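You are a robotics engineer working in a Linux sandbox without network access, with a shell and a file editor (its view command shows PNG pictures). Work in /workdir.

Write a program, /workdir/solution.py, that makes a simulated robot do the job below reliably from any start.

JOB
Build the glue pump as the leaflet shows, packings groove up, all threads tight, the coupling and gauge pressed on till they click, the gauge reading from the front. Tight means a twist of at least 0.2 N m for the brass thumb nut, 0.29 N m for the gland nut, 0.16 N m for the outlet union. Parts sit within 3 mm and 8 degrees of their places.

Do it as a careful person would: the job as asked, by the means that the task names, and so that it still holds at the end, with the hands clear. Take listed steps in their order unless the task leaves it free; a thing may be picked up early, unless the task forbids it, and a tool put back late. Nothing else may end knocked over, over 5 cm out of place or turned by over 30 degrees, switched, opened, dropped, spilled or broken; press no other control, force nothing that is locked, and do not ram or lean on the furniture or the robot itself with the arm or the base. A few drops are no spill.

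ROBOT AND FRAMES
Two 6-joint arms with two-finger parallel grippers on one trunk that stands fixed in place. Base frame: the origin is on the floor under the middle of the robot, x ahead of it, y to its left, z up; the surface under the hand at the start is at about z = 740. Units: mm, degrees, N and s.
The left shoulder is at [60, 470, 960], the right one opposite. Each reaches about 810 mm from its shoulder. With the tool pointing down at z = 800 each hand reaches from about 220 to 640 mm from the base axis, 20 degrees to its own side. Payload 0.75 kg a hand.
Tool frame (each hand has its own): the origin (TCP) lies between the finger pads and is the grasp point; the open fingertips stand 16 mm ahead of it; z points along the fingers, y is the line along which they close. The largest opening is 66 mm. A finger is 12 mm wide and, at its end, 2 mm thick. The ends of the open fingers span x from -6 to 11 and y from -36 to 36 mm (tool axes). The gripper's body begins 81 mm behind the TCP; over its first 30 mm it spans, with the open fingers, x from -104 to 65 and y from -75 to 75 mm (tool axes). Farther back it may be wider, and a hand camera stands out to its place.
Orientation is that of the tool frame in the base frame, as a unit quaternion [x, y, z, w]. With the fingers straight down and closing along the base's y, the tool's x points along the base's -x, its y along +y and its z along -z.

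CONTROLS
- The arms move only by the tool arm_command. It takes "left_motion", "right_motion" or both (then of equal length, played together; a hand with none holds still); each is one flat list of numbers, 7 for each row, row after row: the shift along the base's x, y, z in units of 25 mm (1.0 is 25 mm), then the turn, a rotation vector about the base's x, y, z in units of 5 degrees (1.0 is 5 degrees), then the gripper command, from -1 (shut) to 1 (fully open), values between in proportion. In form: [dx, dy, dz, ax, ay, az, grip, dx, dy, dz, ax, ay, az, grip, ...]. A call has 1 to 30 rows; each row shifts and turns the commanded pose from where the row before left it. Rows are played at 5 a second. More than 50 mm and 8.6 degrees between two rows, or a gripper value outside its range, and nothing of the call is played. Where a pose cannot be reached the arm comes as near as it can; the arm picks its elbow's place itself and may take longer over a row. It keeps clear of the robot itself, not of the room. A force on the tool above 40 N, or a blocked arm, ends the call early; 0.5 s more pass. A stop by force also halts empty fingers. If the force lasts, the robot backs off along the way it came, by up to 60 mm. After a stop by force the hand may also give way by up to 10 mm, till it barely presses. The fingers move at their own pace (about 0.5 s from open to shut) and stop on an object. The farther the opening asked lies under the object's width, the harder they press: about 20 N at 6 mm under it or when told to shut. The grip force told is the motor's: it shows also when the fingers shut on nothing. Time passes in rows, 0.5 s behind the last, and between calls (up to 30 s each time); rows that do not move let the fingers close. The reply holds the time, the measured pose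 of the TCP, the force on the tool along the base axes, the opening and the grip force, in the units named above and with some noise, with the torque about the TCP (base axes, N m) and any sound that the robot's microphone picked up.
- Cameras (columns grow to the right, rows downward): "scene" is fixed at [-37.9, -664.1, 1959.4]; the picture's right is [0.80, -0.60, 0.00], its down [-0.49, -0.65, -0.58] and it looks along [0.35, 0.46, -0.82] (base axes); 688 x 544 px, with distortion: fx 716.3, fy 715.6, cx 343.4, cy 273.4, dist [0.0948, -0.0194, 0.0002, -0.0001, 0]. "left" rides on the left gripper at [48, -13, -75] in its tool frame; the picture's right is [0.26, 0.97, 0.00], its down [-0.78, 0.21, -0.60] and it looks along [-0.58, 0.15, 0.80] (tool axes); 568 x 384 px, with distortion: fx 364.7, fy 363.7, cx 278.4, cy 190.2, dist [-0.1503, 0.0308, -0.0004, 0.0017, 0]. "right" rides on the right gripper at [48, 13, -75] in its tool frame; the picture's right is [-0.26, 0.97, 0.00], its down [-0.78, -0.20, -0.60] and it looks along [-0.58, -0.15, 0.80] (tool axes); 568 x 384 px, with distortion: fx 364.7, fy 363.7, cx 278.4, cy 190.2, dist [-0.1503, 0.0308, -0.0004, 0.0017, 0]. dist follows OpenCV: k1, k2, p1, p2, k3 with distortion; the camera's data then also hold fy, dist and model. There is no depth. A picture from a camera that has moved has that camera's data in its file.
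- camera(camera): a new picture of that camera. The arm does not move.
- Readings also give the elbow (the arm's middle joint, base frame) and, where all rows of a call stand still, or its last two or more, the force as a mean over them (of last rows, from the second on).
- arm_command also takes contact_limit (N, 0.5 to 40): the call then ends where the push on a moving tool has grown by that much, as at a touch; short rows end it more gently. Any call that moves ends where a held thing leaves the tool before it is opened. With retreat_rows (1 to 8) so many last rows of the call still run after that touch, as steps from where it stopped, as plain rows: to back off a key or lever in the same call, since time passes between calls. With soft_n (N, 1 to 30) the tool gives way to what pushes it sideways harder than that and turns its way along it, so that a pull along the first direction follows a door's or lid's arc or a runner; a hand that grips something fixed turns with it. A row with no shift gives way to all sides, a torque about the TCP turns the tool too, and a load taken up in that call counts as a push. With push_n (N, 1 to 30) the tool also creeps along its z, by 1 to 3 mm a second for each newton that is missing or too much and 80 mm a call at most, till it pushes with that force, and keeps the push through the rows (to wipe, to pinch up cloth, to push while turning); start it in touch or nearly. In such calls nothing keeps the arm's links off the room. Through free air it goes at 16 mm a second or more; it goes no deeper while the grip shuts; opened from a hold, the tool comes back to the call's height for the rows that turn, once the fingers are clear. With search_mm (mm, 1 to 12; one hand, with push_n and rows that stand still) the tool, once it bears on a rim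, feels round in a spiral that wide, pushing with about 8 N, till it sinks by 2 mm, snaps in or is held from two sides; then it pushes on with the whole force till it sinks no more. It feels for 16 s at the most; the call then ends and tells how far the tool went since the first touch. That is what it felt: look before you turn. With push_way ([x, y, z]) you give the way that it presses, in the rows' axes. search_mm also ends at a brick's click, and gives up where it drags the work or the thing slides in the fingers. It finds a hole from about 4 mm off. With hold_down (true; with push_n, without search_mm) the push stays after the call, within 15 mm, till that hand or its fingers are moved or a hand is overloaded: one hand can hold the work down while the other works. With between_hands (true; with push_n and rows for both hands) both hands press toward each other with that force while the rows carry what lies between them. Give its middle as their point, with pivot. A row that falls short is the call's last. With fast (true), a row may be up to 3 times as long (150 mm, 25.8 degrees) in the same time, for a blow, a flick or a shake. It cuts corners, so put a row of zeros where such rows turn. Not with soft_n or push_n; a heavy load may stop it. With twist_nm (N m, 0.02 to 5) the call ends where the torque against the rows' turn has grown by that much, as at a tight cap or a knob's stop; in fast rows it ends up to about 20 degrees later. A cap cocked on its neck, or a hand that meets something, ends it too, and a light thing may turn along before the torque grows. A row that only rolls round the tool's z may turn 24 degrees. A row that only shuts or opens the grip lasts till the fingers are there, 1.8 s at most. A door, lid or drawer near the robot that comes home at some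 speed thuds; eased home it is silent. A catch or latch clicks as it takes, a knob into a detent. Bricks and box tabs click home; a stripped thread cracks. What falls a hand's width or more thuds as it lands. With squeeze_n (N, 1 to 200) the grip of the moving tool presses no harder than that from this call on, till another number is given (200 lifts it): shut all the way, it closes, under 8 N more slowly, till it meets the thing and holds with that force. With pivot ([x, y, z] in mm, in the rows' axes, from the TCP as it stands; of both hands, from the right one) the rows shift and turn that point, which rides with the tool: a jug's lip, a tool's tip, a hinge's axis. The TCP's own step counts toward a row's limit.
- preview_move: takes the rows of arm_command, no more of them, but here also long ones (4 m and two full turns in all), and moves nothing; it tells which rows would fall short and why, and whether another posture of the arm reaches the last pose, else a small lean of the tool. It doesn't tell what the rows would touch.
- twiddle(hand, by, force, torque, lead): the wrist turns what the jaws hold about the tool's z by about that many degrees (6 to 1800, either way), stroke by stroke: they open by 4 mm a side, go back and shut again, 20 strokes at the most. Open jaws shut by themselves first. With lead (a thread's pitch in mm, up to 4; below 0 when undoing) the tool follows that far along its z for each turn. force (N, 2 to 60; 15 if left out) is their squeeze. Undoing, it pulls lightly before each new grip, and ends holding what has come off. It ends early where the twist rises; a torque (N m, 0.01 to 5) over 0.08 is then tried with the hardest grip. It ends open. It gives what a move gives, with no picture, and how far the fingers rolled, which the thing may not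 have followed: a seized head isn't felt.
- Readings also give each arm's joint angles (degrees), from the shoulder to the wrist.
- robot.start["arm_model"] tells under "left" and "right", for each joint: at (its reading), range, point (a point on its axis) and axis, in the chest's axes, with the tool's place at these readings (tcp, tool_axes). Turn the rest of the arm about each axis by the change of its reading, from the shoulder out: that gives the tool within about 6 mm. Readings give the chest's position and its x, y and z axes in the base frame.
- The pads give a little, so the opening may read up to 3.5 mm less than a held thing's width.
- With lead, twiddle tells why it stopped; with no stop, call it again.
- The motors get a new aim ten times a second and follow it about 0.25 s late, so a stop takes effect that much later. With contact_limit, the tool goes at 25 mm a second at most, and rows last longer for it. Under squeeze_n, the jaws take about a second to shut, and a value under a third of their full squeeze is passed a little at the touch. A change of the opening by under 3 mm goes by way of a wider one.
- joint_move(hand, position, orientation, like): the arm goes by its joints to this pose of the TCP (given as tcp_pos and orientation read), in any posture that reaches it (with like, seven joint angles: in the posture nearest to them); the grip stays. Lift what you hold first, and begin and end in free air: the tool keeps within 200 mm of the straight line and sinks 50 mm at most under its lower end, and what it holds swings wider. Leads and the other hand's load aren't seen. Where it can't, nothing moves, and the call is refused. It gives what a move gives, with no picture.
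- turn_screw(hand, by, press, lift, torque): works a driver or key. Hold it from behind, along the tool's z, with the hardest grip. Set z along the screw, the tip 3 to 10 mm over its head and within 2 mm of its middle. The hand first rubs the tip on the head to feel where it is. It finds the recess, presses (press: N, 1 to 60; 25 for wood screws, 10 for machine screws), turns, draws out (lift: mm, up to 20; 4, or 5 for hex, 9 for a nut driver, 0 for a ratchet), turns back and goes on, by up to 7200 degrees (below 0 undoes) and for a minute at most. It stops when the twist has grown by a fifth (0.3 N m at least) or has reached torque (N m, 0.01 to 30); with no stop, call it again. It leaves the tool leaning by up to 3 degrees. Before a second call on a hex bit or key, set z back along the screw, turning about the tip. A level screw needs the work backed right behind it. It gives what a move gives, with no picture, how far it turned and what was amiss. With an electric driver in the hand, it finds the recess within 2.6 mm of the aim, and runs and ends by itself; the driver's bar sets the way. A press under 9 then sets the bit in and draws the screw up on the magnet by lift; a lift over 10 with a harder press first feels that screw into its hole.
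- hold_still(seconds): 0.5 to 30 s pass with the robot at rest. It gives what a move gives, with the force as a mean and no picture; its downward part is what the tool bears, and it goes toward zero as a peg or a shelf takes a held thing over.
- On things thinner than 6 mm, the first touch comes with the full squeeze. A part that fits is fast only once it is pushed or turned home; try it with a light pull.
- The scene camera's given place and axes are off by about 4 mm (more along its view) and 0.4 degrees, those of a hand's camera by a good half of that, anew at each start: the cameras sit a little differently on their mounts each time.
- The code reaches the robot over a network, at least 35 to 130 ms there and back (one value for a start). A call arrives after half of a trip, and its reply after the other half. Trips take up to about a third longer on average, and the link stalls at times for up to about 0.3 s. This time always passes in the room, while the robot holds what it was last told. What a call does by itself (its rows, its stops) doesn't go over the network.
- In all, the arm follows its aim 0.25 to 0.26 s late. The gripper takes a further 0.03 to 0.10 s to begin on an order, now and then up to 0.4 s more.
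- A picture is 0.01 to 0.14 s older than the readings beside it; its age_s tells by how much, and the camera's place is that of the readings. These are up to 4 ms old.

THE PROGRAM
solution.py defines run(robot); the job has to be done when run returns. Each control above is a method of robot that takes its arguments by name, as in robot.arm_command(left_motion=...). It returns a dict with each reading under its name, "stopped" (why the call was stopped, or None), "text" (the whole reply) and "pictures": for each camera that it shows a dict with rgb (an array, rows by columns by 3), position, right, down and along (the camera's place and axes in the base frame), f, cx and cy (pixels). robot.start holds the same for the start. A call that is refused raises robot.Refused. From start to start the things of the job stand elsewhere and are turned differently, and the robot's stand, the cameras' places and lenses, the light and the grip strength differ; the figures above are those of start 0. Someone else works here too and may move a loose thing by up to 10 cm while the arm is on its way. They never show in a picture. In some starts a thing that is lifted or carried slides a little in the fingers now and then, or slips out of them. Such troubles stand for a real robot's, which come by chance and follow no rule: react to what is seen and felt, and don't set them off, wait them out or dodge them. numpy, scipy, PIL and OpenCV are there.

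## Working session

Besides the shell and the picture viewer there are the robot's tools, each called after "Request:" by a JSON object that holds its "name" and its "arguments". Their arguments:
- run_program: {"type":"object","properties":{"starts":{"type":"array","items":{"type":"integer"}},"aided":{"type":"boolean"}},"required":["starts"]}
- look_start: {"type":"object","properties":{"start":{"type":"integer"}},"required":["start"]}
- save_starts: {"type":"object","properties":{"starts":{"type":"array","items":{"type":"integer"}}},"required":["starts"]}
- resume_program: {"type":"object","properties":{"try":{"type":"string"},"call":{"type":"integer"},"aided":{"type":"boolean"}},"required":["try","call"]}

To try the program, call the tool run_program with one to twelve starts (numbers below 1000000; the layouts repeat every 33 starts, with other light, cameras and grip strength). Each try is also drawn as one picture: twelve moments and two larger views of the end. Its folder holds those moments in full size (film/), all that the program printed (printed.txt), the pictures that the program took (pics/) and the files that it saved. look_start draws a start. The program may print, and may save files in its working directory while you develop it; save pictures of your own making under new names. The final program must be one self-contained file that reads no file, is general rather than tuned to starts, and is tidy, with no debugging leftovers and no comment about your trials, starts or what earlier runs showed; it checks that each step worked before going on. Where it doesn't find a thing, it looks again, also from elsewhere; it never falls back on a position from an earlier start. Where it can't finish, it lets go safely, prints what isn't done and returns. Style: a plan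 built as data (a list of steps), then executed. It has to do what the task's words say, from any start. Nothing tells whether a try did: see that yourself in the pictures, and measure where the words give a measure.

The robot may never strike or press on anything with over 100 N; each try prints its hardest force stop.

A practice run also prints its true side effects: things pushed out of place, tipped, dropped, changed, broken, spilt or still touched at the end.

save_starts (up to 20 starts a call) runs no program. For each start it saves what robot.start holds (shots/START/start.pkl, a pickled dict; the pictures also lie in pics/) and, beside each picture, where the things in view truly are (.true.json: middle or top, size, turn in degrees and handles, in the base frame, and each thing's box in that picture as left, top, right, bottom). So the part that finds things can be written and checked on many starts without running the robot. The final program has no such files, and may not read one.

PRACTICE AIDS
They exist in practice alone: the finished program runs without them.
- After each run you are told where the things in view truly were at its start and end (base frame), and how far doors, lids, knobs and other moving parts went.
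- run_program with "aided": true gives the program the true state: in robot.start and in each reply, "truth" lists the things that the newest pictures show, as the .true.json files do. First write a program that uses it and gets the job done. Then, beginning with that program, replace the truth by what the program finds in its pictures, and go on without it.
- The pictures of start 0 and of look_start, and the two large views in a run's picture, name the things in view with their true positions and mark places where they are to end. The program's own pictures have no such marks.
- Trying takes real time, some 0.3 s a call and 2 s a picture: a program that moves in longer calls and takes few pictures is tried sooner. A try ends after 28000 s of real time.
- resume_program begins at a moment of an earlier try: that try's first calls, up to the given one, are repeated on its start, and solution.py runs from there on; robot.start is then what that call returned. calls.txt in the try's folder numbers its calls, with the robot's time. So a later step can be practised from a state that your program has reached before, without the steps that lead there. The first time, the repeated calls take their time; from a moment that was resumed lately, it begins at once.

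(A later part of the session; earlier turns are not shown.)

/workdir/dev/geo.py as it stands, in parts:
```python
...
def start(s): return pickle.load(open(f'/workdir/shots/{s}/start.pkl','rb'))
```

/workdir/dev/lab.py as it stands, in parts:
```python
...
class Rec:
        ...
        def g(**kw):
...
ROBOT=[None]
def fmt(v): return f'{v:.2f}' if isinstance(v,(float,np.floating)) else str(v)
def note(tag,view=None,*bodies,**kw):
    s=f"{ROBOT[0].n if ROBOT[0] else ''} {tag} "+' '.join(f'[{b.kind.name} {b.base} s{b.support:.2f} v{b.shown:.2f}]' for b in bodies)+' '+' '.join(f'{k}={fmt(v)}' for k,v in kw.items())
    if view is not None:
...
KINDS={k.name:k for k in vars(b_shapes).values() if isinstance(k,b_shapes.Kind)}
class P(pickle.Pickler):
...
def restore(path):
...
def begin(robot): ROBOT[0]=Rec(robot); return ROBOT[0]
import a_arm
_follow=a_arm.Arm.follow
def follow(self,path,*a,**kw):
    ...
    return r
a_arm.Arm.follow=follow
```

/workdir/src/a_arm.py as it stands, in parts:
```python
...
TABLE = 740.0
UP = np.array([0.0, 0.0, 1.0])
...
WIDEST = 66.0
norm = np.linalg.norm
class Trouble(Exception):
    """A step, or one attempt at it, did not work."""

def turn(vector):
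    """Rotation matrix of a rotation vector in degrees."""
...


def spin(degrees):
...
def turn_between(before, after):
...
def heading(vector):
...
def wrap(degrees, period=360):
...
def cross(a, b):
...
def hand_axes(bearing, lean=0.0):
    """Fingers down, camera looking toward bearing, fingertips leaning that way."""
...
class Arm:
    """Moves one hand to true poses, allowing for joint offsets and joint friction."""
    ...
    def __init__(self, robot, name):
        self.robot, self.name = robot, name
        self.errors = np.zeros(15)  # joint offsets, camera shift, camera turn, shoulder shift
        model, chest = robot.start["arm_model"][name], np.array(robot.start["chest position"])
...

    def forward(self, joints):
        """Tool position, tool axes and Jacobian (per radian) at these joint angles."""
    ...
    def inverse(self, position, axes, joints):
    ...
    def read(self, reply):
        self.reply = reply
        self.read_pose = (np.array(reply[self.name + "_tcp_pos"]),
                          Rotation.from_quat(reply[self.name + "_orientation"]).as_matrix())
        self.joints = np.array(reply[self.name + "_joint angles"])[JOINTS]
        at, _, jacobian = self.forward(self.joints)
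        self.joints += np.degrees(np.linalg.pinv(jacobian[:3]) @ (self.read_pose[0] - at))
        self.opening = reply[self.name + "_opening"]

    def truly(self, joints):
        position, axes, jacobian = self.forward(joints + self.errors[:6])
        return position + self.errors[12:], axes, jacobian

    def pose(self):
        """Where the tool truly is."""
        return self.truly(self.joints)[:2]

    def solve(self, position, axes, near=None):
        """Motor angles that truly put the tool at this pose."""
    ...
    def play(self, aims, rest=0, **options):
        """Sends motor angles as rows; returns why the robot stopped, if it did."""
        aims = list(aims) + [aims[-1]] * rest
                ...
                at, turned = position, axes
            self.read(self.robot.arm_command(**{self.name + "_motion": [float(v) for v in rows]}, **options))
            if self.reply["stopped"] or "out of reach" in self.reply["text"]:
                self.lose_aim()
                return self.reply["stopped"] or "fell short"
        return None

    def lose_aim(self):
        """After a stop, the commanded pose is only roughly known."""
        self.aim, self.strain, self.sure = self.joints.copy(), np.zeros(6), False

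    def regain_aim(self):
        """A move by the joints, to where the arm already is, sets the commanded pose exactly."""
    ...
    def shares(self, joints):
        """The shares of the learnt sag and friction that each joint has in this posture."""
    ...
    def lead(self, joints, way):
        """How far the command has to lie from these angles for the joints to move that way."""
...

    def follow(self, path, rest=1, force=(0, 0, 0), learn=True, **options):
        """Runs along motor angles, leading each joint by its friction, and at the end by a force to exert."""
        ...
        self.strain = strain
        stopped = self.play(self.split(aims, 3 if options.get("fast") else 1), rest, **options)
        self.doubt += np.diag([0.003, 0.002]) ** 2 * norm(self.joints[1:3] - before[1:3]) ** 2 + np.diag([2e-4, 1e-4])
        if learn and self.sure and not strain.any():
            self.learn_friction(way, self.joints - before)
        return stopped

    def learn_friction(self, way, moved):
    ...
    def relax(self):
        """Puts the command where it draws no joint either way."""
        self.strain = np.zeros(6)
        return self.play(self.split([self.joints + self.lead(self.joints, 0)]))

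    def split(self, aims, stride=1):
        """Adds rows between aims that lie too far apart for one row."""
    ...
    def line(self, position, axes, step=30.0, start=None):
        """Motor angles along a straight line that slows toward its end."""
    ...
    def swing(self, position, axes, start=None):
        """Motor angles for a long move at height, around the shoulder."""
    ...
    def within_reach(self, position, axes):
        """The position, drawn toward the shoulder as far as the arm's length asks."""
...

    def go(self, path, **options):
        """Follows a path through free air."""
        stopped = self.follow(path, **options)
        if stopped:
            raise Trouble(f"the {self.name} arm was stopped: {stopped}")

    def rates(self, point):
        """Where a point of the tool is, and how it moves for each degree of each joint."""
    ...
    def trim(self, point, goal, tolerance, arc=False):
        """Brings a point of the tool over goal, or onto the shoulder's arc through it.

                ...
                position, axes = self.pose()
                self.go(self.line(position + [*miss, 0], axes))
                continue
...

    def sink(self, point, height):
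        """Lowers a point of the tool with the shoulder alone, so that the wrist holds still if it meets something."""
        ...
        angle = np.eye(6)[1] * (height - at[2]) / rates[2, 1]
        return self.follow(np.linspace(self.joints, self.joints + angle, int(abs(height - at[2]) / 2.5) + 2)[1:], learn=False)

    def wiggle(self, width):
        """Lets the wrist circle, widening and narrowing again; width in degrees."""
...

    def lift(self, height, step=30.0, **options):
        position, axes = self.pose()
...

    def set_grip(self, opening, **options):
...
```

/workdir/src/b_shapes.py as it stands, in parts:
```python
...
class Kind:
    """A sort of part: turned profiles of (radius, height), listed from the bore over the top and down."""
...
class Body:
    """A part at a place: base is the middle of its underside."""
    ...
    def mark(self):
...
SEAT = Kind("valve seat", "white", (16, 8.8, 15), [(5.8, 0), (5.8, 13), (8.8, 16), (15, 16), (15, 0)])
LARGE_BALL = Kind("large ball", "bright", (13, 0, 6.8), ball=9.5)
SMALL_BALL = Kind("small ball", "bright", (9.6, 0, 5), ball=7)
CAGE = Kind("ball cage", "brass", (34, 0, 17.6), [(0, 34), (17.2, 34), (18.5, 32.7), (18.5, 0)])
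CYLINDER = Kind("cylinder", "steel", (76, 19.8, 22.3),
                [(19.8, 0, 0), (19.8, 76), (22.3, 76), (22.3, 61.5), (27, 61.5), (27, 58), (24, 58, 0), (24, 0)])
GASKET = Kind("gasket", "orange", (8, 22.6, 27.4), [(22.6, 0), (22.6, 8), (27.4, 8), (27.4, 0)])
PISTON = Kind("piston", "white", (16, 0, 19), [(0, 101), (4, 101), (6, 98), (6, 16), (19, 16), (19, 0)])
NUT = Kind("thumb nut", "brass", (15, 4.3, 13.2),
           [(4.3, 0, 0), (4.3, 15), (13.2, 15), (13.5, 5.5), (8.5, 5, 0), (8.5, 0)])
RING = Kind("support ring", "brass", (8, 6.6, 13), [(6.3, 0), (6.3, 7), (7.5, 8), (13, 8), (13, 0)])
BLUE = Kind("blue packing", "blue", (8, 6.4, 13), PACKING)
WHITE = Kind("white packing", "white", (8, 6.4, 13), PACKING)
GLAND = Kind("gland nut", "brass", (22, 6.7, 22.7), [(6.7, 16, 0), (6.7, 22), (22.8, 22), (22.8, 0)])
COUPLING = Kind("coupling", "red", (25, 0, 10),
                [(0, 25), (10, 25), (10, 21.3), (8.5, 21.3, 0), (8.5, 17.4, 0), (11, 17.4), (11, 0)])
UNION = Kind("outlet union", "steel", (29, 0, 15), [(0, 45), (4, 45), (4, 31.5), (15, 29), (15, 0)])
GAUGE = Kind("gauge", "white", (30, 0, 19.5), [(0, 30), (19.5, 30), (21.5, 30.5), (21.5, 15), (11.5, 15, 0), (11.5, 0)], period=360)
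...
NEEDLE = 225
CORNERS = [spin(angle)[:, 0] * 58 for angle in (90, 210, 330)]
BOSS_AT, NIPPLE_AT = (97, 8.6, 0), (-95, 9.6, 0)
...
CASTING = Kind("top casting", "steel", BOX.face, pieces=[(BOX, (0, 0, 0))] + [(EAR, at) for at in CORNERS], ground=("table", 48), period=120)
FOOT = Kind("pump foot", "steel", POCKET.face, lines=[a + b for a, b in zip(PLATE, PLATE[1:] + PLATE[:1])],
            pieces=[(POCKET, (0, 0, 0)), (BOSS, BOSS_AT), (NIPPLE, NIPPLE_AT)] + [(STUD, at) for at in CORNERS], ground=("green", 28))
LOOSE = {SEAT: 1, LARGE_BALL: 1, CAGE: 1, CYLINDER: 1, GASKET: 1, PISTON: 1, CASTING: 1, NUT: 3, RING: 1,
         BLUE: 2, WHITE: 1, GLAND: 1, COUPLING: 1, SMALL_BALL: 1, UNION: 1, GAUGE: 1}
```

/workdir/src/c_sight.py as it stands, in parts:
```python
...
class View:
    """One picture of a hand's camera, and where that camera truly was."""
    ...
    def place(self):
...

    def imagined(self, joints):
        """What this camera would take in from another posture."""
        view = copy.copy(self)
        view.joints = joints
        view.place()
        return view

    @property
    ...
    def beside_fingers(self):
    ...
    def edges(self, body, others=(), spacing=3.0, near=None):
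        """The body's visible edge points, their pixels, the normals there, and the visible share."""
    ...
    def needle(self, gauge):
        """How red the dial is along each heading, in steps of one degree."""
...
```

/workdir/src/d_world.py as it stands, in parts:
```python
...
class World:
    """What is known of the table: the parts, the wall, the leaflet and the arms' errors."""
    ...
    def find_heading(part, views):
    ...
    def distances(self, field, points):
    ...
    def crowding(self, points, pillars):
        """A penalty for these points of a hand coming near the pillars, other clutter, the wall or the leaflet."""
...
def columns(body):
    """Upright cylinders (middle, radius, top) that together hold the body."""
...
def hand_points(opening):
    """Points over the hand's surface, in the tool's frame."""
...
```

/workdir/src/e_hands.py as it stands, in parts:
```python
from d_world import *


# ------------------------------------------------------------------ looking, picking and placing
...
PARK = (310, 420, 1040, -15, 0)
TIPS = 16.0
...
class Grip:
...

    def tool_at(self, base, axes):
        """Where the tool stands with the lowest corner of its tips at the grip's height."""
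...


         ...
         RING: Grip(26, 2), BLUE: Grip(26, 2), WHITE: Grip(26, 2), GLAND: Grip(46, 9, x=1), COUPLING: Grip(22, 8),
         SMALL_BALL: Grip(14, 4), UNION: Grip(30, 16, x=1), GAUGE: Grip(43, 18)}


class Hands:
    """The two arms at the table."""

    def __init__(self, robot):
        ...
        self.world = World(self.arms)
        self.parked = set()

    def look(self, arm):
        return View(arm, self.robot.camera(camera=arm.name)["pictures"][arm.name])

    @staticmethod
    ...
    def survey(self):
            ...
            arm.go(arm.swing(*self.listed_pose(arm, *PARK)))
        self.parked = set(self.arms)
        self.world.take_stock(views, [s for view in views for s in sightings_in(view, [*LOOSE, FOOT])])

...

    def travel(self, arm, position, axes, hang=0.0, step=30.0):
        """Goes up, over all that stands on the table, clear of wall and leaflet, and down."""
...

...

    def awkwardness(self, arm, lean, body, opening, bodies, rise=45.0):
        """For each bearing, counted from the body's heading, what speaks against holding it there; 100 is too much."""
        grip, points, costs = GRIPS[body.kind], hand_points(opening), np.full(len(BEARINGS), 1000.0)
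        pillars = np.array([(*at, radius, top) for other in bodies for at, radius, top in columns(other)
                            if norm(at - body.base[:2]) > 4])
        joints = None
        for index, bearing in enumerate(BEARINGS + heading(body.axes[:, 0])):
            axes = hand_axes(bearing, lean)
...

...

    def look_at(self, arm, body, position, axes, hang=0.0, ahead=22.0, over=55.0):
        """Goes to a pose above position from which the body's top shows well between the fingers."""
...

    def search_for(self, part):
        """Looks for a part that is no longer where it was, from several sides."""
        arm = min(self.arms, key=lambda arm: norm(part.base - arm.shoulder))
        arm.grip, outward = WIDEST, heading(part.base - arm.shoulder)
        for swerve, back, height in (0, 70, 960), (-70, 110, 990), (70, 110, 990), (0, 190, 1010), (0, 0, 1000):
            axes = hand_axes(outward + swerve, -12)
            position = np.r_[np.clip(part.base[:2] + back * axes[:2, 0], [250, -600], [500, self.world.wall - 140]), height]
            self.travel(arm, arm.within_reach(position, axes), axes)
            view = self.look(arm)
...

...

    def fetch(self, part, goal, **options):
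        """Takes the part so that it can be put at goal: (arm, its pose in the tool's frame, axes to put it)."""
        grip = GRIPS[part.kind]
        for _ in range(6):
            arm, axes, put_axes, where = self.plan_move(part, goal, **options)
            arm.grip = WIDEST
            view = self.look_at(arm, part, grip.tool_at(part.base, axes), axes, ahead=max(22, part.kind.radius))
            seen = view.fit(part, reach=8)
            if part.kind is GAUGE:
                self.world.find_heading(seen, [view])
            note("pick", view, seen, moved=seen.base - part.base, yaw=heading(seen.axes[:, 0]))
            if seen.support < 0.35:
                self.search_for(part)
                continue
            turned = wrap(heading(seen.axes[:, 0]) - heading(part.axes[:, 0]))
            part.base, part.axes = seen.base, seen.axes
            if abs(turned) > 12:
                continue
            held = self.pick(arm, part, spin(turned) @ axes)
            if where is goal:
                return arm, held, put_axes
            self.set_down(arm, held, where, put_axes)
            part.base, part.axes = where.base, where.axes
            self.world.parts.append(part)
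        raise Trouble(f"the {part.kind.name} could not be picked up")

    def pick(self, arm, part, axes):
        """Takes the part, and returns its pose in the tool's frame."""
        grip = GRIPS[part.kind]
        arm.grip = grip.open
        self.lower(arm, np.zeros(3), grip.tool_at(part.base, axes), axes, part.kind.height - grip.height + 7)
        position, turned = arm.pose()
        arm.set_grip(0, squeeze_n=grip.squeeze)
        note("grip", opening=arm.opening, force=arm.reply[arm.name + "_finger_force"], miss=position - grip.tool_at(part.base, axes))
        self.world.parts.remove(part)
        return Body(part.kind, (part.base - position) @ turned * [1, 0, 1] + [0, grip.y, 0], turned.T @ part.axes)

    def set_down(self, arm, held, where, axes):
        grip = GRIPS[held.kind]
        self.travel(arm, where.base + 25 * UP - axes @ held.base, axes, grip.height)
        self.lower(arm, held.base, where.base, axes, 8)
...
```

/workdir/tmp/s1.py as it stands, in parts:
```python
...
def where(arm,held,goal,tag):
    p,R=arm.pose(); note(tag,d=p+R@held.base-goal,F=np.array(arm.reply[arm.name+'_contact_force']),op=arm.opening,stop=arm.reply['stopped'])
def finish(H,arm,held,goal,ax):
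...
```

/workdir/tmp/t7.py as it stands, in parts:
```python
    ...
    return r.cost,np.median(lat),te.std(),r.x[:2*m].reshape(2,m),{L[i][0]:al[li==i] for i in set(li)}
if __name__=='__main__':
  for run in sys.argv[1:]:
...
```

```bash
cd /workdir && cp -r src src_v1 && python3 - <<'E'
import re
p='src/a_arm.py'; s=open(p).read()
s=s.replace('''        self.opening = reply[self.name + "_opening"]

''','''        self.opening = reply[self.name + "_opening"]
        self.heard += [line for line in reply.get("text", "").splitlines() if line.startswith("heard")]

    def twist(self):
        """The torque with which the hand turns clockwise, seen from above."""
        along = self.read_pose[1][:, 2]
        return self.reply[self.name + "_wrist_torque"] @ along / along[2]

''')
s=s.replace('''        self.robot, self.name = robot, name
''','''        self.robot, self.name, self.heard = robot, name, []
''')
s=s.replace('''    def go(self, path, **options):
        """Follows a path through free air."""
        stopped = self.follow(path, **options)
        if stopped:
            raise Trouble(f"the {self.name} arm was stopped: {stopped}")

''','')
s=s.replace('''        """Sends motor angles as rows; returns why the robot stopped, if it did."""''','''        """Sends motor angles as rows."""''')
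s=s.replace('''            self.read(self.robot.arm_command(**{self.name + "_motion": [float(v) for v in rows]}, **options))
            if self.reply["stopped"] or "out of reach" in self.reply["text"]:
                self.lose_aim()
                return self.reply["stopped"] or "fell short"
        return None
''','''            try:
                self.read(self.robot.arm_command(**{self.name + "_motion": [float(v) for v in rows]}, **options))
                stopped = self.reply["stopped"] or ("out of reach" in self.reply["text"] and "it fell short")
            except self.robot.Refused as refusal:
                stopped = refusal
            if stopped:
                self.lose_aim()
                raise Stopped(f"the {self.name} arm was stopped: {stopped}")
''')
s=s.replace('''def turn(vector):''','''class Stopped(Trouble):
    """A move ended early."""


def turn(vector):''')
s=s.replace("def follow(self, path","def go(self, path")
s=s.replace("        stopped = self.play(self.split(aims","        self.play(self.split(aims").replace("self.joints - before)\n        return stopped\n","self.joints - before)\n")
s=s.replace("return self.play(","self.play(").replace("return self.follow(","self.go(")
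s=s.replace('''    def lift(self, height''','''    def push(self, point, goal, force):
        """Presses straight down with that force, while the wrist keeps a point of the tool over goal."""
        at, rates = self.rates(point)
        strain = self.forward(self.joints)[2][2] * -force / self.STIFFNESS
        aim = self.joints + strain + self.lead(self.joints, np.r_[0, np.sign(strain[1:3]), 0, 0, 0])
        miss = np.clip(np.linalg.solve(rates[:2, 3:5], (goal - at)[:2]), -0.4, 0.4)
        aim[3:5] = (self.aim + 0.8 * (strain - self.strain))[3:5] + 0.8 * miss
        aim[[0, 5]] = (self.aim + strain - self.strain)[[0, 5]]
        self.strain = strain
        self.play(self.split(np.linspace(self.aim, aim, 3)[1:]), 1)

    def lift(self, height''')
open(p,'w').write(s)

p='src/c_sight.py'; s=open(p).read()
s=s.replace('''    def imagined(self, joints):
        """What this camera would take in from another posture."""
        view = copy.copy(self)
        view.joints = joints
        view.place()
        return view
''','''    def imagined(self, joints, opening):
        """What this camera would take in from another posture."""
        view = copy.copy(self)
        view.joints, view.opening = joints, opening
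        view.place()
        if opening != self.opening:
            view.free = view.beside_fingers()
        return view
''')
open(p,'w').write(s)
p='dev/lab.py'; s=open(p).read()
s=s.replace("_follow=a_arm.Arm.follow","_follow=a_arm.Arm.go").replace("a_arm.Arm.follow=follow","a_arm.Arm.go=follow")
open(p,'w').write(s)
E
grep -n "follow\|return self.play" src/a_arm.py
```

```text
(no output)
```

```bash
cd /workdir && python3 - <<'E'
p='src/e_hands.py'; s=open(p).read()
s=s.replace("UNION: Grip(30, 16, x=1)","UNION: Grip(30, 18.5, x=1)")
s=s.replace('''        self.parked = set()

    def look(self, arm):
        return View(arm, self.robot.camera(camera=arm.name)["pictures"][arm.name])
''','''        self.active, self.load, self.views = None, None, {}

    def look(self, arm):
        self.views[arm] = View(arm, self.robot.camera(camera=arm.name)["pictures"][arm.name])
        return self.views[arm]
''')
s=s.replace('''        self.parked = set(self.arms)
''','')
a=s.index("    def travel("); b=s.index("    def awkwardness(")
s=s[:a]+'''    def pillars(self, bodies):
        return np.array([(*at, radius, top) for body in bodies for at, radius, top in columns(body)])

    def park(self):
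        arm, self.active = self.active, None
        if arm:
            self.carry(arm, *self.listed_pose(arm, *PARK), WIDEST)

    def travel(self, arm, position, axes, opening=None):
        if arm is not self.active:
            self.park()
        self.active = arm
        self.carry(arm, position, axes, opening)

    def carry(self, arm, position, axes, opening=None):
        """Goes up, over all that stands on the table, clear of wall and leaflet, and down."""
        at, turned = arm.pose()
        hang = GRIPS[self.load.part.kind].height if self.load else 0
        height = max(body.base[2] + body.kind.height for body in self.bodies()) + TIPS + hang + 25
        if at[2] < height - 10:
            arm.go(arm.line(arm.within_reach(np.r_[at[:2], height], turned), turned), rest=0)
        if not arm.sure:
            arm.regain_aim()
        arm.grip = arm.grip if opening is None else opening
        limits = np.array([450, self.world.wall - 150])
        first = arm.within_reach(np.r_[np.minimum(at[:2], limits), max(height, at[2])], turned)
        last = arm.within_reach(np.r_[np.minimum(position[:2], limits), max(height, position[2])], axes)
        path = arm.line(first, turned, 40) if norm(first[:2] - arm.pose()[0][:2]) > 5 else [arm.joints]
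        path += arm.swing(last, axes, path[-1])
        path += arm.line(arm.within_reach(np.r_[position[:2], last[2]], axes), axes, 40, path[-1])
        arm.go(path, rest=0)
        arm.go(arm.line(position, axes), rest=2)

'''+s[b:]
s=s.replace('''        pillars = np.array([(*at, radius, top) for other in bodies for at, radius, top in columns(other)
                            if norm(at - body.base[:2]) > 4])
        joints = None
''','''        pillars = self.pillars(bodies)
        pillars = pillars[norm(pillars[:, :2] - body.base[:2], axis=1) > 4]
''')
a=s.index("    def look_at("); b=s.index("    def search_for(")
s=s[:a]+'''    def look_from(self, arm, positions, axes, body, near=None):
        """Takes a picture from that of the tool's positions which is free and shows most of the body."""
        opening = arm.opening if self.load else WIDEST
        view, points = self.views[arm].imagined(arm.joints, opening), hand_points(opening)
        pillars, choices = self.pillars(self.bodies(body) + [body]), []
        for wanted, merit in positions:
            position = arm.within_reach(wanted, axes)
            try:
                joints = arm.solve(position, axes)
            except Trouble:
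                continue
            others = [self.in_world(self.load.held, position, axes)] if self.load else []
            others += [other for other in self.bodies(body) if norm(other.base - body.base) < other.kind.radius + other.kind.height]
            shown = len(view.imagined(joints, opening).edges(body, others, 8, near)[0])
            choices.append((merit * 8 * shown ** 0.5 - self.world.crowding(position + points @ axes.T, pillars)
                            - max(into_body(arm, joints) + 4, 0) ** 2 - max(20 - joints[4], 0) ** 2, position))
        if not choices:
            raise Trouble(f"the {arm.name} hand cannot look at the {body.kind.name}")
        self.travel(arm, max(choices, key=lambda choice: choice[0])[1], axes, None if self.load else WIDEST)
        return self.look(arm)

    def look_at(self, arm, body, axes, spot=None):
        """Takes a picture in which the body, or a spot on it, shows between the open fingers."""
        near = None if spot is None else (spot, 40)
        spot = body.base + body.kind.height * UP if spot is None else spot
        ahead = 22 if near else max(22, body.kind.radius)
        positions = [(spot + z * UP + axes[:, 0] * [1, 1, 0] * (ahead + x - 70 * axes[2, 0]) + axes[:, 1] * y,
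                      1 - np.hypot(x, y) / 150) for x in (-20, 0, 20) for y in (-20, 0, 20) for z in (50, 75, 105, 140)]
        return self.look_from(arm, positions, axes, body, near)

'''+s[b:]
s=s.replace('''        arm.grip, outward = WIDEST, heading(part.base - arm.shoulder)
''','''        outward = heading(part.base - arm.shoulder)
''').replace("self.travel(arm, arm.within_reach(position, axes), axes)","self.travel(arm, arm.within_reach(position, axes), axes, WIDEST)")
a=s.index("    def fetch(")
s=s[:a]+'''    def fetch(self, part, goal, **options):
        """Takes the part so that it can be put at goal; returns the tool's axes for that."""
        for _ in range(6):
            arm, axes, put_axes, where = self.plan_move(part, goal, **options)
            view = self.look_at(arm, part, axes)
            seen = view.fit(part, self.bodies(part), reach=8)
            if part.kind is GAUGE:
                self.world.find_heading(seen, [view])
            note("pick", view, seen, moved=seen.base - part.base, yaw=heading(seen.axes[:, 0]))
            if seen.support < 0.33:
                self.search_for(part)
                continue
            turned = wrap(heading(seen.axes[:, 0]) - heading(part.axes[:, 0]))
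            part.base, part.axes = seen.base, seen.axes
            if abs(turned) > 12:
                continue
            self.pick(arm, part, spin(turned) @ axes)
            if where is goal:
                return put_axes
            self.set_down(where, put_axes)
        raise Trouble(f"the {part.kind.name} could not be picked up")

    def pick(self, arm, part, axes):
        grip = GRIPS[part.kind]
        arm.grip = grip.open
        self.lower(arm, np.zeros(3), grip.tool_at(part.base, axes), axes, part.kind.height - grip.height + 7)
        position, turned = arm.pose()
        arm.set_grip(0, squeeze_n=grip.squeeze)
        note("grip", opening=arm.opening, force=arm.reply[arm.name + "_finger_force"], miss=position - grip.tool_at(part.base, axes))
        if not grip.holds(arm.opening):
            arm.set_grip(grip.open)
            raise Trouble(f"the fingers did not close on the {part.kind.name}")
        self.world.parts.remove(part)
        self.load = Load(part, axes, Body(part.kind, (part.base - position) @ turned * [1, 0, 1] + [0, grip.y, 0], turned.T @ part.axes))
        arm.lift(20, 10)

    def set_down(self, where, axes):
        arm, (part, _, held) = self.active, self.load
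        self.travel(arm, where.base + 25 * UP - axes @ held.base, axes)
        self.lower(arm, held.base, where.base, axes, 8)
        self.let_go()
        part.base, part.axes = where.base, where.axes
        self.world.parts.append(part)

    def let_go(self):
        kind, self.load = self.load.part.kind, None
        self.active.set_grip(GRIPS[kind].width + 9)
        self.active.lift(kind.height - GRIPS[kind].height + 12, 15, learn=False)

    @staticmethod
    def in_world(held, position, axes):
        return Body(held.kind, position + axes @ held.base, axes @ held.axes)

    def see_held(self, view):
        """Learns from the picture how the part sits in the fingers."""
        held = self.load.held
        if not held.kind.ball:
            seen = view.fit(self.in_world(held, view.at, view.hand), reach=3, doubt=(2, 1.5, 1, 1, 3, 3), frame=view.hand)
            if held.kind is GAUGE:
                seen.axes = spin(wrap(np.argmax(view.needle(seen)) - NEEDLE - heading(seen.axes[:, 0]))) @ seen.axes
            base, axes = (seen.base - view.at) @ view.hand, view.hand.T @ seen.axes
            note("held", view, seen, moved=base - held.base, tilt=turn_between(held.axes, axes))
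            held.base, held.axes = base, axes
        return self.in_world(held, view.at, view.hand)
'''
s=s.replace('''    def tool_at(self, base, axes):''','''    def holds(self, opening):
        return max(self.width - 4, 2) < opening < self.width + 2.5

    def tool_at(self, base, axes):''')
s=s.replace('''class Hands:''','''Load = namedtuple("Load", "part axes held")  # the part and the tool's axes as it was taken; the part in the tool's frame


class Hands:''')
s=s.replace("from d_world import *\n","from d_world import *\nfrom collections import namedtuple\n")
open(p,'w').write(s)
E
cat > src/f_job.py <<'E'
from e_hands import *


# ------------------------------------------------------------------ the job

# at: the part's place in the foot's frame. entries: the heights of its underside at which it starts onto something.
# release: the height at which the fingers leave it. thread: the pitch, and the twist that counts as tight.
Step = namedtuple("Step", "kind at entries release put_on fasten thread", defaults=[None, None])

PLAN = [
    Step(SEAT, (0, 0, 20), [26.5], 20, "seat"),
    Step(LARGE_BALL, (0, 0, 30.5), [36], 32, "drop"),
    Step(CAGE, (0, 0, 28), [49, 36], 28, "seat"),
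    Step(CYLINDER, (0, 0, 20), [62], 20, "seat"),
    Step(GASKET, (0, 0, 82), [96], 92.5, "hook"),
    Step(PISTON, (0, 0, 61.5), [96], 61.5, "seat"),
    Step(CASTING, (0, 0, 90), [162, 115], 90, "seat"),
    *[Step(NUT, (x, y, 107.3), [121], 114.5, "drop", "tighten", (1.25, 0.2)) for x, y, _ in CORNERS],
    Step(RING, (0, 0, 107), [162], 133, "drop"),
    Step(BLUE, (0, 0, 115), [162], 133, "drop"),
    Step(WHITE, (0, 0, 123), [162], 133, "drop"),
    Step(BLUE, (0, 0, 131), [162], 133, "drop"),
    Step(GLAND, (0, 0, 123), [162], 129, "drop", "tighten", (1.5, 0.29)),
    Step(COUPLING, (0, 0, 151.5), [162], 155, "press"),
    Step(SMALL_BALL, (*BOSS_AT[:2], 30), [34], 32.5, "drop"),
    Step(UNION, (*BOSS_AT[:2], 21), [44, 34], 25.5, "drop", "tighten", (1.5, 0.16)),
    Step(GAUGE, (*NIPPLE_AT[:2], 26), [38], 31, "press"),
]


class Job(Hands):
    """Builds the pump, step by step."""

    @property
    def pump(self):
        return next(part for part in self.world.parts if len(part.kind.lines))

    def place_of(self, step, pump=None, height=None):
        pump = pump or self.pump
        return Body(step.kind, pump.point(*step.at[:2], step.at[2] if height is None else height), pump.axes)

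    def pump_with(self, step, height=None):
        pieces = [*self.pump.kind.pieces, (step.kind, (*step.at[:2], step.at[2] if height is None else height))]
        return Body(Kind("pump", face=FOOT.face, pieces=pieces, lines=FOOT.lines), self.pump.base, self.pump.axes)

    def carry_out(self, step):
        self.persist(self.put_on, step)
        if step.fasten:
            self.persist(getattr(self, step.fasten), step)
        self.pump.kind = self.pump_with(step).kind

    def persist(self, action, *arguments):
        for tries_left in range(3, -1, -1):
            try:
                return action(*arguments)
            except Trouble as trouble:
                print(f"{trouble}" + "; trying again" * bool(tries_left))
                note("TROUBLE", why=trouble)
                self.recover()
                if not tries_left:
                    raise

    def recover(self):
        """Brings the hand up, and what it still holds back to where it was taken."""
        arm = self.active
        if self.load and GRIPS[self.load.part.kind].holds(arm.opening):
            arm.lift(15, 5, learn=False)
            self.set_down(self.load.part, self.load.axes)
        elif self.load:
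            part, self.load = self.load.part, None
            part.base = np.r_[arm.pose()[0][:2], TABLE]
            self.world.parts.append(part)
        elif arm and arm.grip < arm.opening:
            arm.set_grip(arm.opening + 10)

    # ---------------------------------------------------------- putting a part on

    def put_on(self, step):
        parts = [part for part in self.world.parts if part.kind is step.kind]
        if not parts:
            raise Trouble(f"no {step.kind.name} was found")
        axes = self.fetch(min(parts, key=lambda part: norm(part.base - self.pump.base)), self.place_of(step))
        arm = self.active
        for _ in range(3):
            goal, axes = self.aim(arm, axes, step)
            if getattr(self, step.put_on)(arm, goal, axes, step):
                self.let_go()
                if not step.fasten:
                    self.inspect(arm, axes, step)
                return
            note("FAILED entry", self.look(arm), truth=self.truth(goal))
            arm.relax()
            arm.lift(10, 5, learn=False)
        raise Trouble(f"the {step.kind.name} did not go on")

    def aim(self, arm, axes, step):
        """Shows the held part and its place to the camera together: (its place, the axes that hold it upright)."""
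        held, entry = self.load.held, self.place_of(step, height=step.entries[0]).base
        near, level = (entry, max(32, step.kind.radius + 16)), spin(heading(axes[:, 1]) - 90)
        positions = [(entry + 26 * UP - axes @ held.base + level @ [x, y, 0], 1 - np.hypot(x, y) / 200)
                     for x in range(-16, 17, 8) for y in range(-40, 41, 10)]
        view = self.look_from(arm, positions, axes, self.pump, near)
        part = self.see_held(view)
        pump = view.fit(self.pump, [part], 4, (2, 2, 1, 0.01, 0.01, 0.6), near=near)
        goal = self.place_of(step, pump)
        note("aim", view, pump, part, moved=goal.base - self.place_of(step).base, yaw=heading(pump.axes[:, 0]) - heading(self.pump.axes[:, 0]))
        axes = turn(np.degrees(cross(axes @ held.axes[:, 2], UP))) @ axes
        if step.kind.period:
            axes = spin(wrap(heading(goal.axes[:, 0]) - heading(axes @ held.axes[:, 0]), step.kind.period)) @ axes
        return goal, axes

    def height(self, arm):
        """How high above the table the held part's underside is."""
        return arm.rates(self.load.held.base)[0][2] - TABLE

    def enter(self, arm, goal, axes, height):
        """Starts the held part onto what stands at that height under it; tells whether it went on."""
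        point, entry = self.load.held.base, np.r_[goal.base[:2], TABLE + height]
        if self.height(arm) > height + 16 and norm((arm.rates(point)[0] - entry)[:2]) > 5:
            arm.go(arm.line(entry + 16 * UP - axes @ point, axes, 15), rest=0)
        arm.go(arm.line(entry + 4.5 * UP - axes @ point, axes, 10))
        arm.trim(point, entry, 0.4, arc=True)
        self.where(arm, entry, "hover")
        arm.sink(point, entry[2] - 6)
        self.where(arm, entry, "sunk")
        for width in 1.1, 1.6:
            if self.height(arm) < height - 3.5:
                return True
            arm.sink(point, entry[2] - 6)
            arm.wiggle(width)
            self.where(arm, entry, "wiggled")
        return self.height(arm) < height - 3.5

    def drop(self, arm, goal, axes, step):
        """Brings the held part down to where the fingers leave it; tells whether it got there."""
        point, end = self.load.held.base, np.r_[goal.base[:2], TABLE + step.release]
        if step.kind.ball:
            self.lower(arm, point, end, axes, 10)
        elif not all(self.enter(arm, goal, axes, height) for height in step.entries):
            return False
        elif self.height(arm) > step.release + 2:
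            arm.go(arm.line(end - axes @ point, axes, 5), learn=False)
        self.where(arm, end, "down")
        return self.height(arm) < step.release + 5

    def seat(self, arm, goal, axes, step):
        if not all(self.enter(arm, goal, axes, height) for height in step.entries):
            return False
        point, end = self.load.held.base, np.r_[goal.base[:2], TABLE + step.release]
        arm.go(arm.line(end - axes @ point, axes, 5), learn=False)
        self.where(arm, end, "down")
        arm.push(point, end, 4)
        self.where(arm, end, "push")
        if self.height(arm) > step.release + 2:
            arm.wiggle(1.1)
            self.where(arm, end, "wiggled")
        arm.relax()
        return self.height(arm) < step.release + 3

    def hook(self, arm, goal, axes, step):
        """Hooks the far side of a ring over a rim, and then draws the held side over it."""
        point, rim, out = self.load.held.base, np.r_[goal.base[:2], TABLE + step.entries[0]], axes[:, 1]
        tilted = turn(cross(UP, out) * 8) @ axes
        arm.go(arm.line(rim + 8 * UP + 3 * out - tilted @ point, tilted, 15))
        arm.trim(point, rim + 3 * out, 0.5)
        for down, over, turned in (1.5, 3, tilted), (2.5, -2, tilted), (3.5, -2, axes):
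            arm.go(arm.line(rim - down * UP + over * out - turned @ point, turned, 2.5), learn=False)
            self.where(arm, rim, "hook")
        return self.height(arm) < step.entries[0]

    def press(self, arm, goal, axes, step):
        """Presses the held part on, harder and harder, till it is heard to click."""
        if not self.drop(arm, goal, axes, step):
            return False
        arm.heard.clear()
        for force in np.arange(3, 27, 2.5):
            arm.push(self.load.held.base, goal.base, force)
            self.where(arm, goal.base, f"press {force}")
            if arm.heard or self.height(arm) < step.at[2] - 5:
                break
        note("pressed", self.look(arm), truth=self.truth(goal), heard=arm.heard)
        arm.relax()
        return True

    def inspect(self, arm, axes, step, height=None):
        """Looks at the part on the pump; returns it as seen."""
        goal = self.place_of(step, height=height)
        top = np.r_[goal.base[:2], max(TABLE + step.entries[0], goal.base[2] + step.kind.height)]
        whole = self.pump_with(step, height)
        self.world.parts.append(goal)
        try:
            view = self.look_at(arm, self.pump, axes, top)
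        finally:
            self.world.parts.remove(goal)
        pump = view.fit(self.pump, [goal], 4, (2, 2, 1, 0.01, 0.01, 0.6), near=(goal.mark(), 75))
        note("pump", view, pump, goal, moved=pump.base - self.pump.base)
        goal = self.place_of(step, pump, height)
        fits = [view.fit(Body(step.kind, goal.base + rise * UP, goal.axes), [pump], doubt=(0.7, 0.7, 3, 2, 2, 2)) for rise in range(0, 16, 3)]
        seen = max(fits, key=lambda fit: fit.support)
        note("inspect", view, seen, pump, d=seen.base - goal.base, all=" ".join(f"{f.support:.2f}@{f.base[2] - goal.base[2]:.1f}" for f in fits), truth=self.truth(goal))
        return seen

    def where(self, arm, at, tag):
        note(tag, d=arm.rates(self.load.held.base)[0] - at, F=np.array(arm.reply[arm.name + "_contact_force"]), op=arm.opening)

    def truth(self, goal):
        return lab_truth(self.robot, goal)

    # ---------------------------------------------------------- making it fast

    def strokes(self, part):
        """The arm, lean and bearings, from first to last, that allow the widest stroke round the part."""
        grip, choices = GRIPS[part.kind], []
        for arm in self.arms:
            for lean in LEANS:
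                costs = self.awkwardness(arm, lean, Body(part.kind, part.base), grip.width + 10, self.bodies(), 25)
                for first in range(len(BEARINGS)):
                    run = np.roll(costs, -first)
                    for count in range(2, 16):
                        choices.append((run[:count + 1].max() + 250 / count + abs(lean) + 8 * (arm is not self.active),
                                        arm, lean, BEARINGS[first] + 12 * count, BEARINGS[first]))
        best = min(choices, key=lambda choice: choice[0])
        note("strokes", cost=best[0], arm=best[1].name, lean=best[2], first=best[3], last=best[4])
        return best[1:]

    def tighten(self, step):
        grip, (pitch, tight) = GRIPS[step.kind], step.thread
        arm, lean, first, last = self.strokes(self.place_of(step, height=step.release))
        base = self.inspect(arm, hand_axes((first + last) / 2, lean), step, step.release).base
        base[2] = TABLE + step.release

        def turn_to(start, end, descent):
            path, count = [arm.joints], int(abs(end - start) / (14 if descent else 24)) + 1
            for bearing in np.linspace(start, end, count + 1)[1:]:
                base[2] = max(base[2] - descent * (start - end) / count / 360, TABLE + step.at[2] - 0.5)
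                axes = hand_axes(bearing, lean)
                path.append(arm.solve(grip.tool_at(base, axes), axes, path[-1]))
            arm.go(path[1:], rest=2 if descent else 0, learn=not descent, fast=True)

        arm.grip, middle = grip.width + 10, (first + last) / 2
        self.lower(arm, np.zeros(3), grip.tool_at(base, hand_axes(middle, lean)), hand_axes(middle, lean), step.kind.height - grip.height + 7)
        bearing, turned, firm = middle, 0.0, []
        while len(firm) < 3:
            if turned > (step.release - step.at[2] + 2.5) / pitch * 360:
                raise Trouble(f"the {step.kind.name} does not get tight")
            turn_to(bearing, first, 0)
            arm.set_grip(0, squeeze_n=200)
            if not grip.holds(arm.opening):
                raise Trouble(f"the fingers did not close on the {step.kind.name}")
            bearing, twists = first, []
            for end in [first - 24] if firm else np.linspace(first, last, int((first - last) / 61) + 2)[1:]:
                turn_to(bearing, end, pitch)
                twists.append(round(arm.twist(), 2))
                turned, bearing = turned + bearing - end, end
                if arm.twist() > 0.07 + 0.6 * tight:
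                    break
            firm = firm + [arm.twist()] if arm.twist() > 0.07 + 0.6 * tight else []
            note("stroke", turned=turned, twists=twists, lead=(arm.aim - arm.joints)[5], op=arm.opening, d=arm.pose()[0] - grip.tool_at(base, arm.pose()[1]))
            arm.set_grip(grip.width + 10)
        turn_to(bearing, middle, 0)
        arm.lift(step.kind.height - grip.height + 12, 15, learn=False)
        self.inspect(arm, hand_axes(middle, lean), step)


def run(robot):
    job, left = Job(robot), list(PLAN)
    try:
        job.survey()
        while left:
            job.carry_out(left[0])
            del left[0]
            note("DONE", state=job)
    except Trouble:
        print("Not done: " + ", ".join(step.kind.name for step in left))
    job.park()
E
python3 - <<'E'
p='/workdir/dev/lab.py'; s=open(p).read()
s=s.replace('''def note(tag,view=None,*bodies,**kw):
''','''def lab_truth(robot,goal):
    return ' '.join(f"{t['name'].split()[-1]}({t['centre'][0]:.0f},{t['centre'][1]:.0f},{t['centre'][2]-740:.0f} t{t['tilt']} y{t['yaw']:.0f})" for t in getattr(robot,'truth',[]) if NAMES.get(t['name'])==goal.kind.name and np.linalg.norm(np.array(t['centre'][:2])-goal.base[:2])<25)
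NAMES={'pump foot':'pump foot','ceramic valve seat':'valve seat','large steel ball':'large ball','brass ball cage':'ball cage','pump cylinder':'cylinder','orange gasket':'gasket','pump piston':'piston','top casting':'top casting','support ring':'support ring','blue packing':'blue packing','white packing':'white packing','small steel ball':'small ball','brass thumb nut':'thumb nut','gland nut':'gland nut','red rod coupling':'coupling','outlet union':'outlet union','pressure gauge':'gauge'}
builtins.lab_truth=lab_truth
def note(tag,view=None,*bodies,**kw):
    if 'state' in kw:
        job=kw['state']; k=len(job.pump.kind.pieces)-6
        with open(f'cp_{k}.pkl','wb') as f: P(f).dump((ROBOT[0].n,job))
        kw=dict(step=k,clock=job.active.reply['clock'] if job.active else 0)
''')
open(p,'w').write(s)
E
cat > dev/x.py <<'E'
import lab; from f_job import *
import f_job
def load(path):
    H=lab.restore(path)
    return H
def go_on(job,upto=99):
    left=PLAN[len(job.pump.kind.pieces)-6:upto]
    try:
        while left:
            job.carry_out(left[0]); del left[0]; note("DONE",state=job)
    except Trouble as t: print("Not done",t)
    job.park()
E
cat > solution.py <<'E'
import sys; sys.path[:0]=['/workdir/dev','/workdir/src']
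from x import *
def run(robot):
    robot=lab.begin(robot); H,seen=load('/workdir/runs/027_start19/cp_on17.pkl')
    H.active,H.load,H.views=H.arms[1],None,{}
    for a in H.arms: a.heard=[]; H.look(a)
    H.pump.kind=Kind('pump',face=FOOT.face,pieces=[*FOOT.pieces]+[(s.kind,s.at) for s in PLAN[:17]],lines=FOOT.lines)
    H.persist(H.tighten,PLAN[17]); H.pump.kind=H.pump_with(PLAN[17]).kind; note("DONE",state=H)
    go_on(H)
E
cd /workdir && python3 -c "
import sys; sys.path[:0]=['dev','src']
from x import *
print(PLAN[0])"; python3 -m pyflakes src/f_job.py 2>/dev/null | grep -v "may be undefined\|import \*" | head
```

```text
Step(kind=<b_shapes.Kind object at 0x7f97a7bfba10>, at=(0, 0, 20), entries=[26.5], release=20, put_on='seat', fasten=None, thread=None)
```

```bash
cd /workdir && cat > dev/mock.py <<'E'
"""offline dry run of the planner: no contacts, no vision"""
import sys,pickle,json,glob,time,os,builtins; sys.path[:0]=['/workdir/dev','/workdir/src']
import lab; from f_job import *
import f_job,c_sight,e_hands,a_arm
KIND={n:lab.KINDS[k] for n,k in lab.NAMES.items()}
def things(s):
    T={}
    for f in glob.glob(f'/workdir/shots/{s}/pics/*.true.json'):
        d=json.load(open(f))
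        for t in (d if isinstance(d,list) else d['things']): T[t['name'],round(t['centre'][0]/4),round(t['centre'][1]/4)]=t
    return list(T.values())
class Mock:
    class Refused(Exception): pass
    def __init__(s,n):
        s.start=pickle.load(open(f'/workdir/shots/{n}/start.pkl','rb')); s.start.setdefault('text',''); s.k={h:Arm(s,h) for h in('left','right')}
        s.q={h:a.joints.copy() for h,a in s.k.items()}; s.c={h:a.forward(a.joints)[:2] for h,a in s.k.items()}; s.a=dict(s.q); s.op={h:66. for h in s.k}; s.t=0; s.n=0; s.job=None; s.worst={}
    def reply(s,text=''):
        r=dict(stopped=None,text=text,clock=round(s.t))
        for h,a in s.k.items():
            p,R,_=a.forward(s.q[h]); r.update({h+'_tcp_pos':p,h+'_orientation':Rotation.from_matrix(R).as_quat(),h+'_joint angles':np.insert(s.q[h],2,0).tolist(),h+'_opening':s.op[h],h+'_contact_force':np.zeros(3),h+'_wrist_torque':np.zeros(3),h+'_finger_force':0})
        return r
    def move(s,h):
        a=s.k[h]; s.a[h]=a.inverse(*s.c[h],s.a[h]); sh=a.shares(s.q[h]); c=s.a[h]-sh[0]*a.SAG; s.q[h]=np.clip(s.q[h],c-sh[1]*a.FRICTION,c+sh[1]*a.FRICTION)
        s.bad('limit',-np.minimum(s.a[h]-a.limits[:,0],a.limits[:,1]-s.a[h]).min()); s.bad('body',into_body(a,s.q[h])-3)
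        if s.job and s.job.world.parts:
            p,R,_=a.forward(s.q[h]); P=p+hand_points(s.op[h])@R.T; W=s.job.world; x,y,r,top=s.job.pillars(s.job.bodies()).T[:,:,None]
            far=(np.hypot(x-p[0],y-p[1])>35)[:,0]
            s.bad('hit',-np.maximum(np.hypot(P[:,0]-x,P[:,1]-y)-r,P[:,2]-top)[far].min()+2)
            s.bad('wall',P[:,1].max()-W.wall+5); s.bad('leaflet',-(W.distances(W.from_leaflet,P)+np.minimum((P[:,2]-TABLE)/5,40))[P[:,2]<1010].min(initial=99)); s.bad('table',TABLE-P[:,2].min())
    def bad(s,k,v):
        if v>0: s.worst[k]=max(s.worst.get(k,0),round(v))
    def arm_command(s,left_motion=None,right_motion=None,fast=False,**kw):
        h='left' if left_motion else 'right'; rows=np.reshape(left_motion or right_motion,(-1,7)); s.n+=1; m=3 if fast else 1
        assert len(rows)<=30
        if (norm(rows[:,:3],axis=1)*25>50*m).any() or (norm(rows[:,3:6],axis=1)*5>8.6*m).any(): raise s.Refused('row too long')
        for r in rows:
            p,R=s.c[h]; s.c[h]=(p+r[:3]*25,turn(r[3:6]*5)@R); s.op[h]=(r[6]+1)*33 or s.width; s.move(h); s.t+=.2
        s.t+=.6
        return s.reply()
    def joint_move(s,hand,position,orientation,like):
        s.c[hand]=np.array(position),Rotation.from_quat(orientation).as_matrix(); s.move(hand); s.t+=1; return s.reply()
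    def hold_still(s,seconds): return s.reply()
    def camera(s,camera):
        a=s.k[camera]; p,R,_=a.forward(s.q[camera]); C=R@a.mount[1]; s.pics+=1
        return dict(pictures={camera:dict(s.start['pictures'][camera],position=p+R@a.mount[0],right=C[:,0],down=C[:,1],along=C[:,2])})
    pics=0; width=20
def fit(self,guess,others=(),*a,near=None,**kw):
    b=Body(guess.kind,guess.base,guess.axes); b.support=.6; b.shown=self.edges(b,others,8,near)[3]; return b
View.fit=fit; World.find_heading=staticmethod(lambda *a:None)
View.needle=lambda self,g:np.arange(360)==int(NEEDLE+heading(g.axes[:,0]))%360
Grip.holds=lambda s,o:True
def survey(job):
    M=job.robot; W=job.world; T=things(M.layout); rng=np.random.default_rng(M.layout)
    for a in job.arms: a.regain_aim(); a.go(a.swing(*job.listed_pose(a,*PARK))); job.look(a)
    for t in T:
        k=KIND.get(t['name'])
        if k:
            ax=spin(t['yaw']); b=np.r_[t['centre'][:2],TABLE]-(ax@[0,11,0] if k is FOOT else 0)
            if sum(p.kind is k for p in W.parts)<LOOSE.get(k,1) and all(norm(p.base-b)>10 for p in W.parts): W.parts.append(Body(k,b,ax))
    for k,c in LOOSE.items():
        while sum(p.kind is k for p in W.parts)<c:
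            b=np.r_[rng.uniform(230,540),rng.uniform(-400,550),TABLE]
            if all(norm(p.base-b)>p.kind.radius+k.radius+35 for p in W.parts): W.parts.append(Body(k,b,spin(rng.uniform(0,360))))
    W.wall=max(p.base[1] for p in W.parts)+70; L=[t for t in T if t['name']=='leaflet'][0]
    loc=(W.GRID-L['centre'])@spin(L['yaw']); leaf=(abs(loc[...,0])<L['size'][0]/2)&(abs(loc[...,1])<L['size'][1]/2)
    W.from_leaflet=(ndimage.distance_transform_edt(~leaf)-ndimage.distance_transform_edt(leaf))*5; W.from_clutter=W.from_leaflet*0+99
Job.survey=survey
def dry(n,verbose):
    M=Mock(n); M.layout=n; job=M.job=Job(M); out=[]; st={'turned':0}
    def note(tag,view=None,*b,**kw):
        if tag=='plan': out.append(f"{kw['arm'][0]}{kw['lean']}:{kw['cost'][0]:.0f}{'R' if kw['relay'] is not None else ''}")
        if tag=='strokes': out.append(f"S{kw['arm'][0]}{kw['lean']}/{kw['first']-kw['last']}:{kw['cost']:.0f}"); st['turned']=0
        if tag=='stroke': st['turned']=kw['turned']
        if tag=='TROUBLE': out.append('!'+str(kw['why']))
        if tag in('aim','pick') and b[0].shown<(.15 if tag=='aim' else .6): out.append(f'{tag}{b[0].shown:.2f}')
    builtins.note=note; Arm.twist=lambda s:.5*(st['turned']>200); Arm.push=lambda s,*a:s.heard.append('heard: snap')
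    job.survey(); t0=time.time(); line=[]
    for step in PLAN:
        M.worst={}; out.clear(); M.width=GRIPS[step.kind].width
        try: job.carry_out(step)
        except Trouble as t: out.append('FAIL'); job.load=None; job.pump.kind=job.pump_with(step).kind
        line.append(step.kind.name.split()[-1][:4]+' '+' '.join(out)+(str(M.worst).replace("'",'').replace(' ','') if M.worst else ''))
    print(n,f't={M.t:.0f} calls={M.n} pics={M.pics} cpu={time.time()-t0:.0f} |',' | '.join(line),flush=True)
if __name__=='__main__':
    builtins.print_=print; f_job.print=lambda *a:None
    for n in sys.argv[1:]: dry(int(n),0)
E
export OMP_NUM_THREADS=1 OPENBLAS_NUM_THREADS=1; (timeout 500 python3 dev/mock.py 19 > tmp/m1.txt 2>&1 &) ; timeout 500 python3 dev/mock.py 5; cat tmp/m1.txt
```

```text
Traceback (most recent call last):
  File "/workdir/dev/mock.py", line 86, in <module>
    for n in sys.argv[1:]: dry(int(n),0)
                           ~~~^^^^^^^^^^
  File "/workdir/dev/mock.py", line 77, in dry
    job.survey(); t0=time.time(); line=[]
    ~~~~~~~~~~^^
  File "/workdir/dev/mock.py", line 64, in survey
    W.wall=max(p.base[1] for p in W.parts)+70; L=[t for t in T if t['name']=='leaflet'][0]
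                                                 ~~~~~~~~~~~~~~~~~~~~~~~~~~~~~~~~~~~~~~^^^
IndexError: list index out of rangeTraceback (most recent call last):
  File "/workdir/dev/mock.py", line 86, in <module>
    for n in sys.argv[1:]: dry(int(n),0)
                           ~~~^^^^^^^^^^
  File "/workdir/dev/mock.py", line 77, in dry
    job.survey(); t0=time.time(); line=[]
    ~~~~~~~~~~^^
  File "/workdir/dev/mock.py", line 64, in survey
    W.wall=max(p.base[1] for p in W.parts)+70; L=[t for t in T if t['name']=='leaflet'][0]
                                                 ~~~~~~~~~~~~~~~~~~~~~~~~~~~~~~~~~~~~~~^^^
IndexError: list index out of range
```

```bash
cd /workdir && python3 - <<'E'
import pickle,glob,json
out={}
for d in sorted(glob.glob('runs/014_*')):
    st,log,D=pickle.load(open(d+'/log.pkl','rb')); T={}
    for n,t,kw,rep in log:
        for th in rep.get('truth',[]): T[(th['name'],round(th['centre'][0]/4),round(th['centre'][1]/4))]=th
    out[int(d.split('start')[1])]=list(T.values())
    print(d,[(t['centre'],t['size'],t['yaw'],t['tilt']) for t in T.values() if t['name']=='leaflet'][:1],len(T))
pickle.dump(out,open('tmp/truth14.pkl','wb'))
E
```

```text
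runs/014_start14 [] 16
runs/014_start16 [] 17
runs/014_start19 [] 17
runs/014_start25 [] 20
runs/014_start26 [] 17
runs/014_start28 [] 17Traceback (most recent call last):
  File "<stdin>", line 4, in <module>
FileNotFoundError: [Errno 2] No such file or directory: 'runs/014_start3/log.pkl'
```

```bash
cd /workdir && python3 - <<'E'
p='dev/mock.py'; s=open(p).read()
a=s.index("    W.wall=max("); b=s.index("    W.from_leaflet=")
s=s[:a]+"    W.wall=max(max(p.base[1] for p in W.parts)+70,600); F=job.pump.base; leaf=(W.GRID[...,0]>max(F[0]+170,575))&(abs(W.GRID[...,1]-F[1])<150)\n    for p in W.parts: leaf&=norm(W.GRID-p.base,axis=2)>70\n"+s[b:]
open(p,'w').write(s)
E
export OMP_NUM_THREADS=1 OPENBLAS_NUM_THREADS=1; (timeout 500 python3 dev/mock.py 19 > tmp/m1.txt 2>&1 &) ; timeout 500 python3 dev/mock.py 5; sleep 5; cat tmp/m1.txt
```

```text
5 t=1134 calls=667 pics=70 cpu=46 | seat l36:119{hit:0} | ball l43:301{hit:3} | cage l29:81 | cyli l36:44 aim0.09 | gask l36:49 | pist l43:38 pick0.32 aim0.00 | cast l43:53 aim0.13 | nut r43:113R l43:151 Sl43/48:316{hit:7} | nut r0:0R l22:22 Sl29/84:74 | nut r29:28 Sr36/84:83 | ring l36:42 | pack r43:46{table:0} | pack r43:46{table:0} | pack r43:45{table:0} | nut r43:42 Sl43/60:115 | coup r-12:4R l43:43 | ball r29:35 | unio l0:3R r29:38 Sr36/48:144 | gaug l29:32
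```

```bash
cd /workdir && cat tmp/m1.txt; export OMP_NUM_THREADS=1 OPENBLAS_NUM_THREADS=1; (nice timeout 1500 python3 dev/mock.py 0 1 2 3 4 6 7 8 9 10 11 12 13 14 15 16 > tmp/m2.txt 2>&1 &); sleep 1
```

```text
19 t=1194 calls=739 pics=75 cpu=59 | seat l-12:13 | ball l-12:21 | cage l0:5 | cyli l0:0 | gask l0:0 | pist l0:0 | cast l0:1 | nut l8:11 Sl0/180:23 | nut l0:5 Sl0/180:19 | nut r22:21 Sl0/180:27 | ring r8:1R l0:1 | pack r0:6R l0:1 | pack r0:6R l0:1 | pack r0:6R l0:1 | nut r0:3R l0:1 Sl0/180:19 | coup r0:5R l0:1 | ball l8:17R r15:13 | unio l0:0R r15:14 Sr29/60:85 | gaug r0:3R l0:2
```

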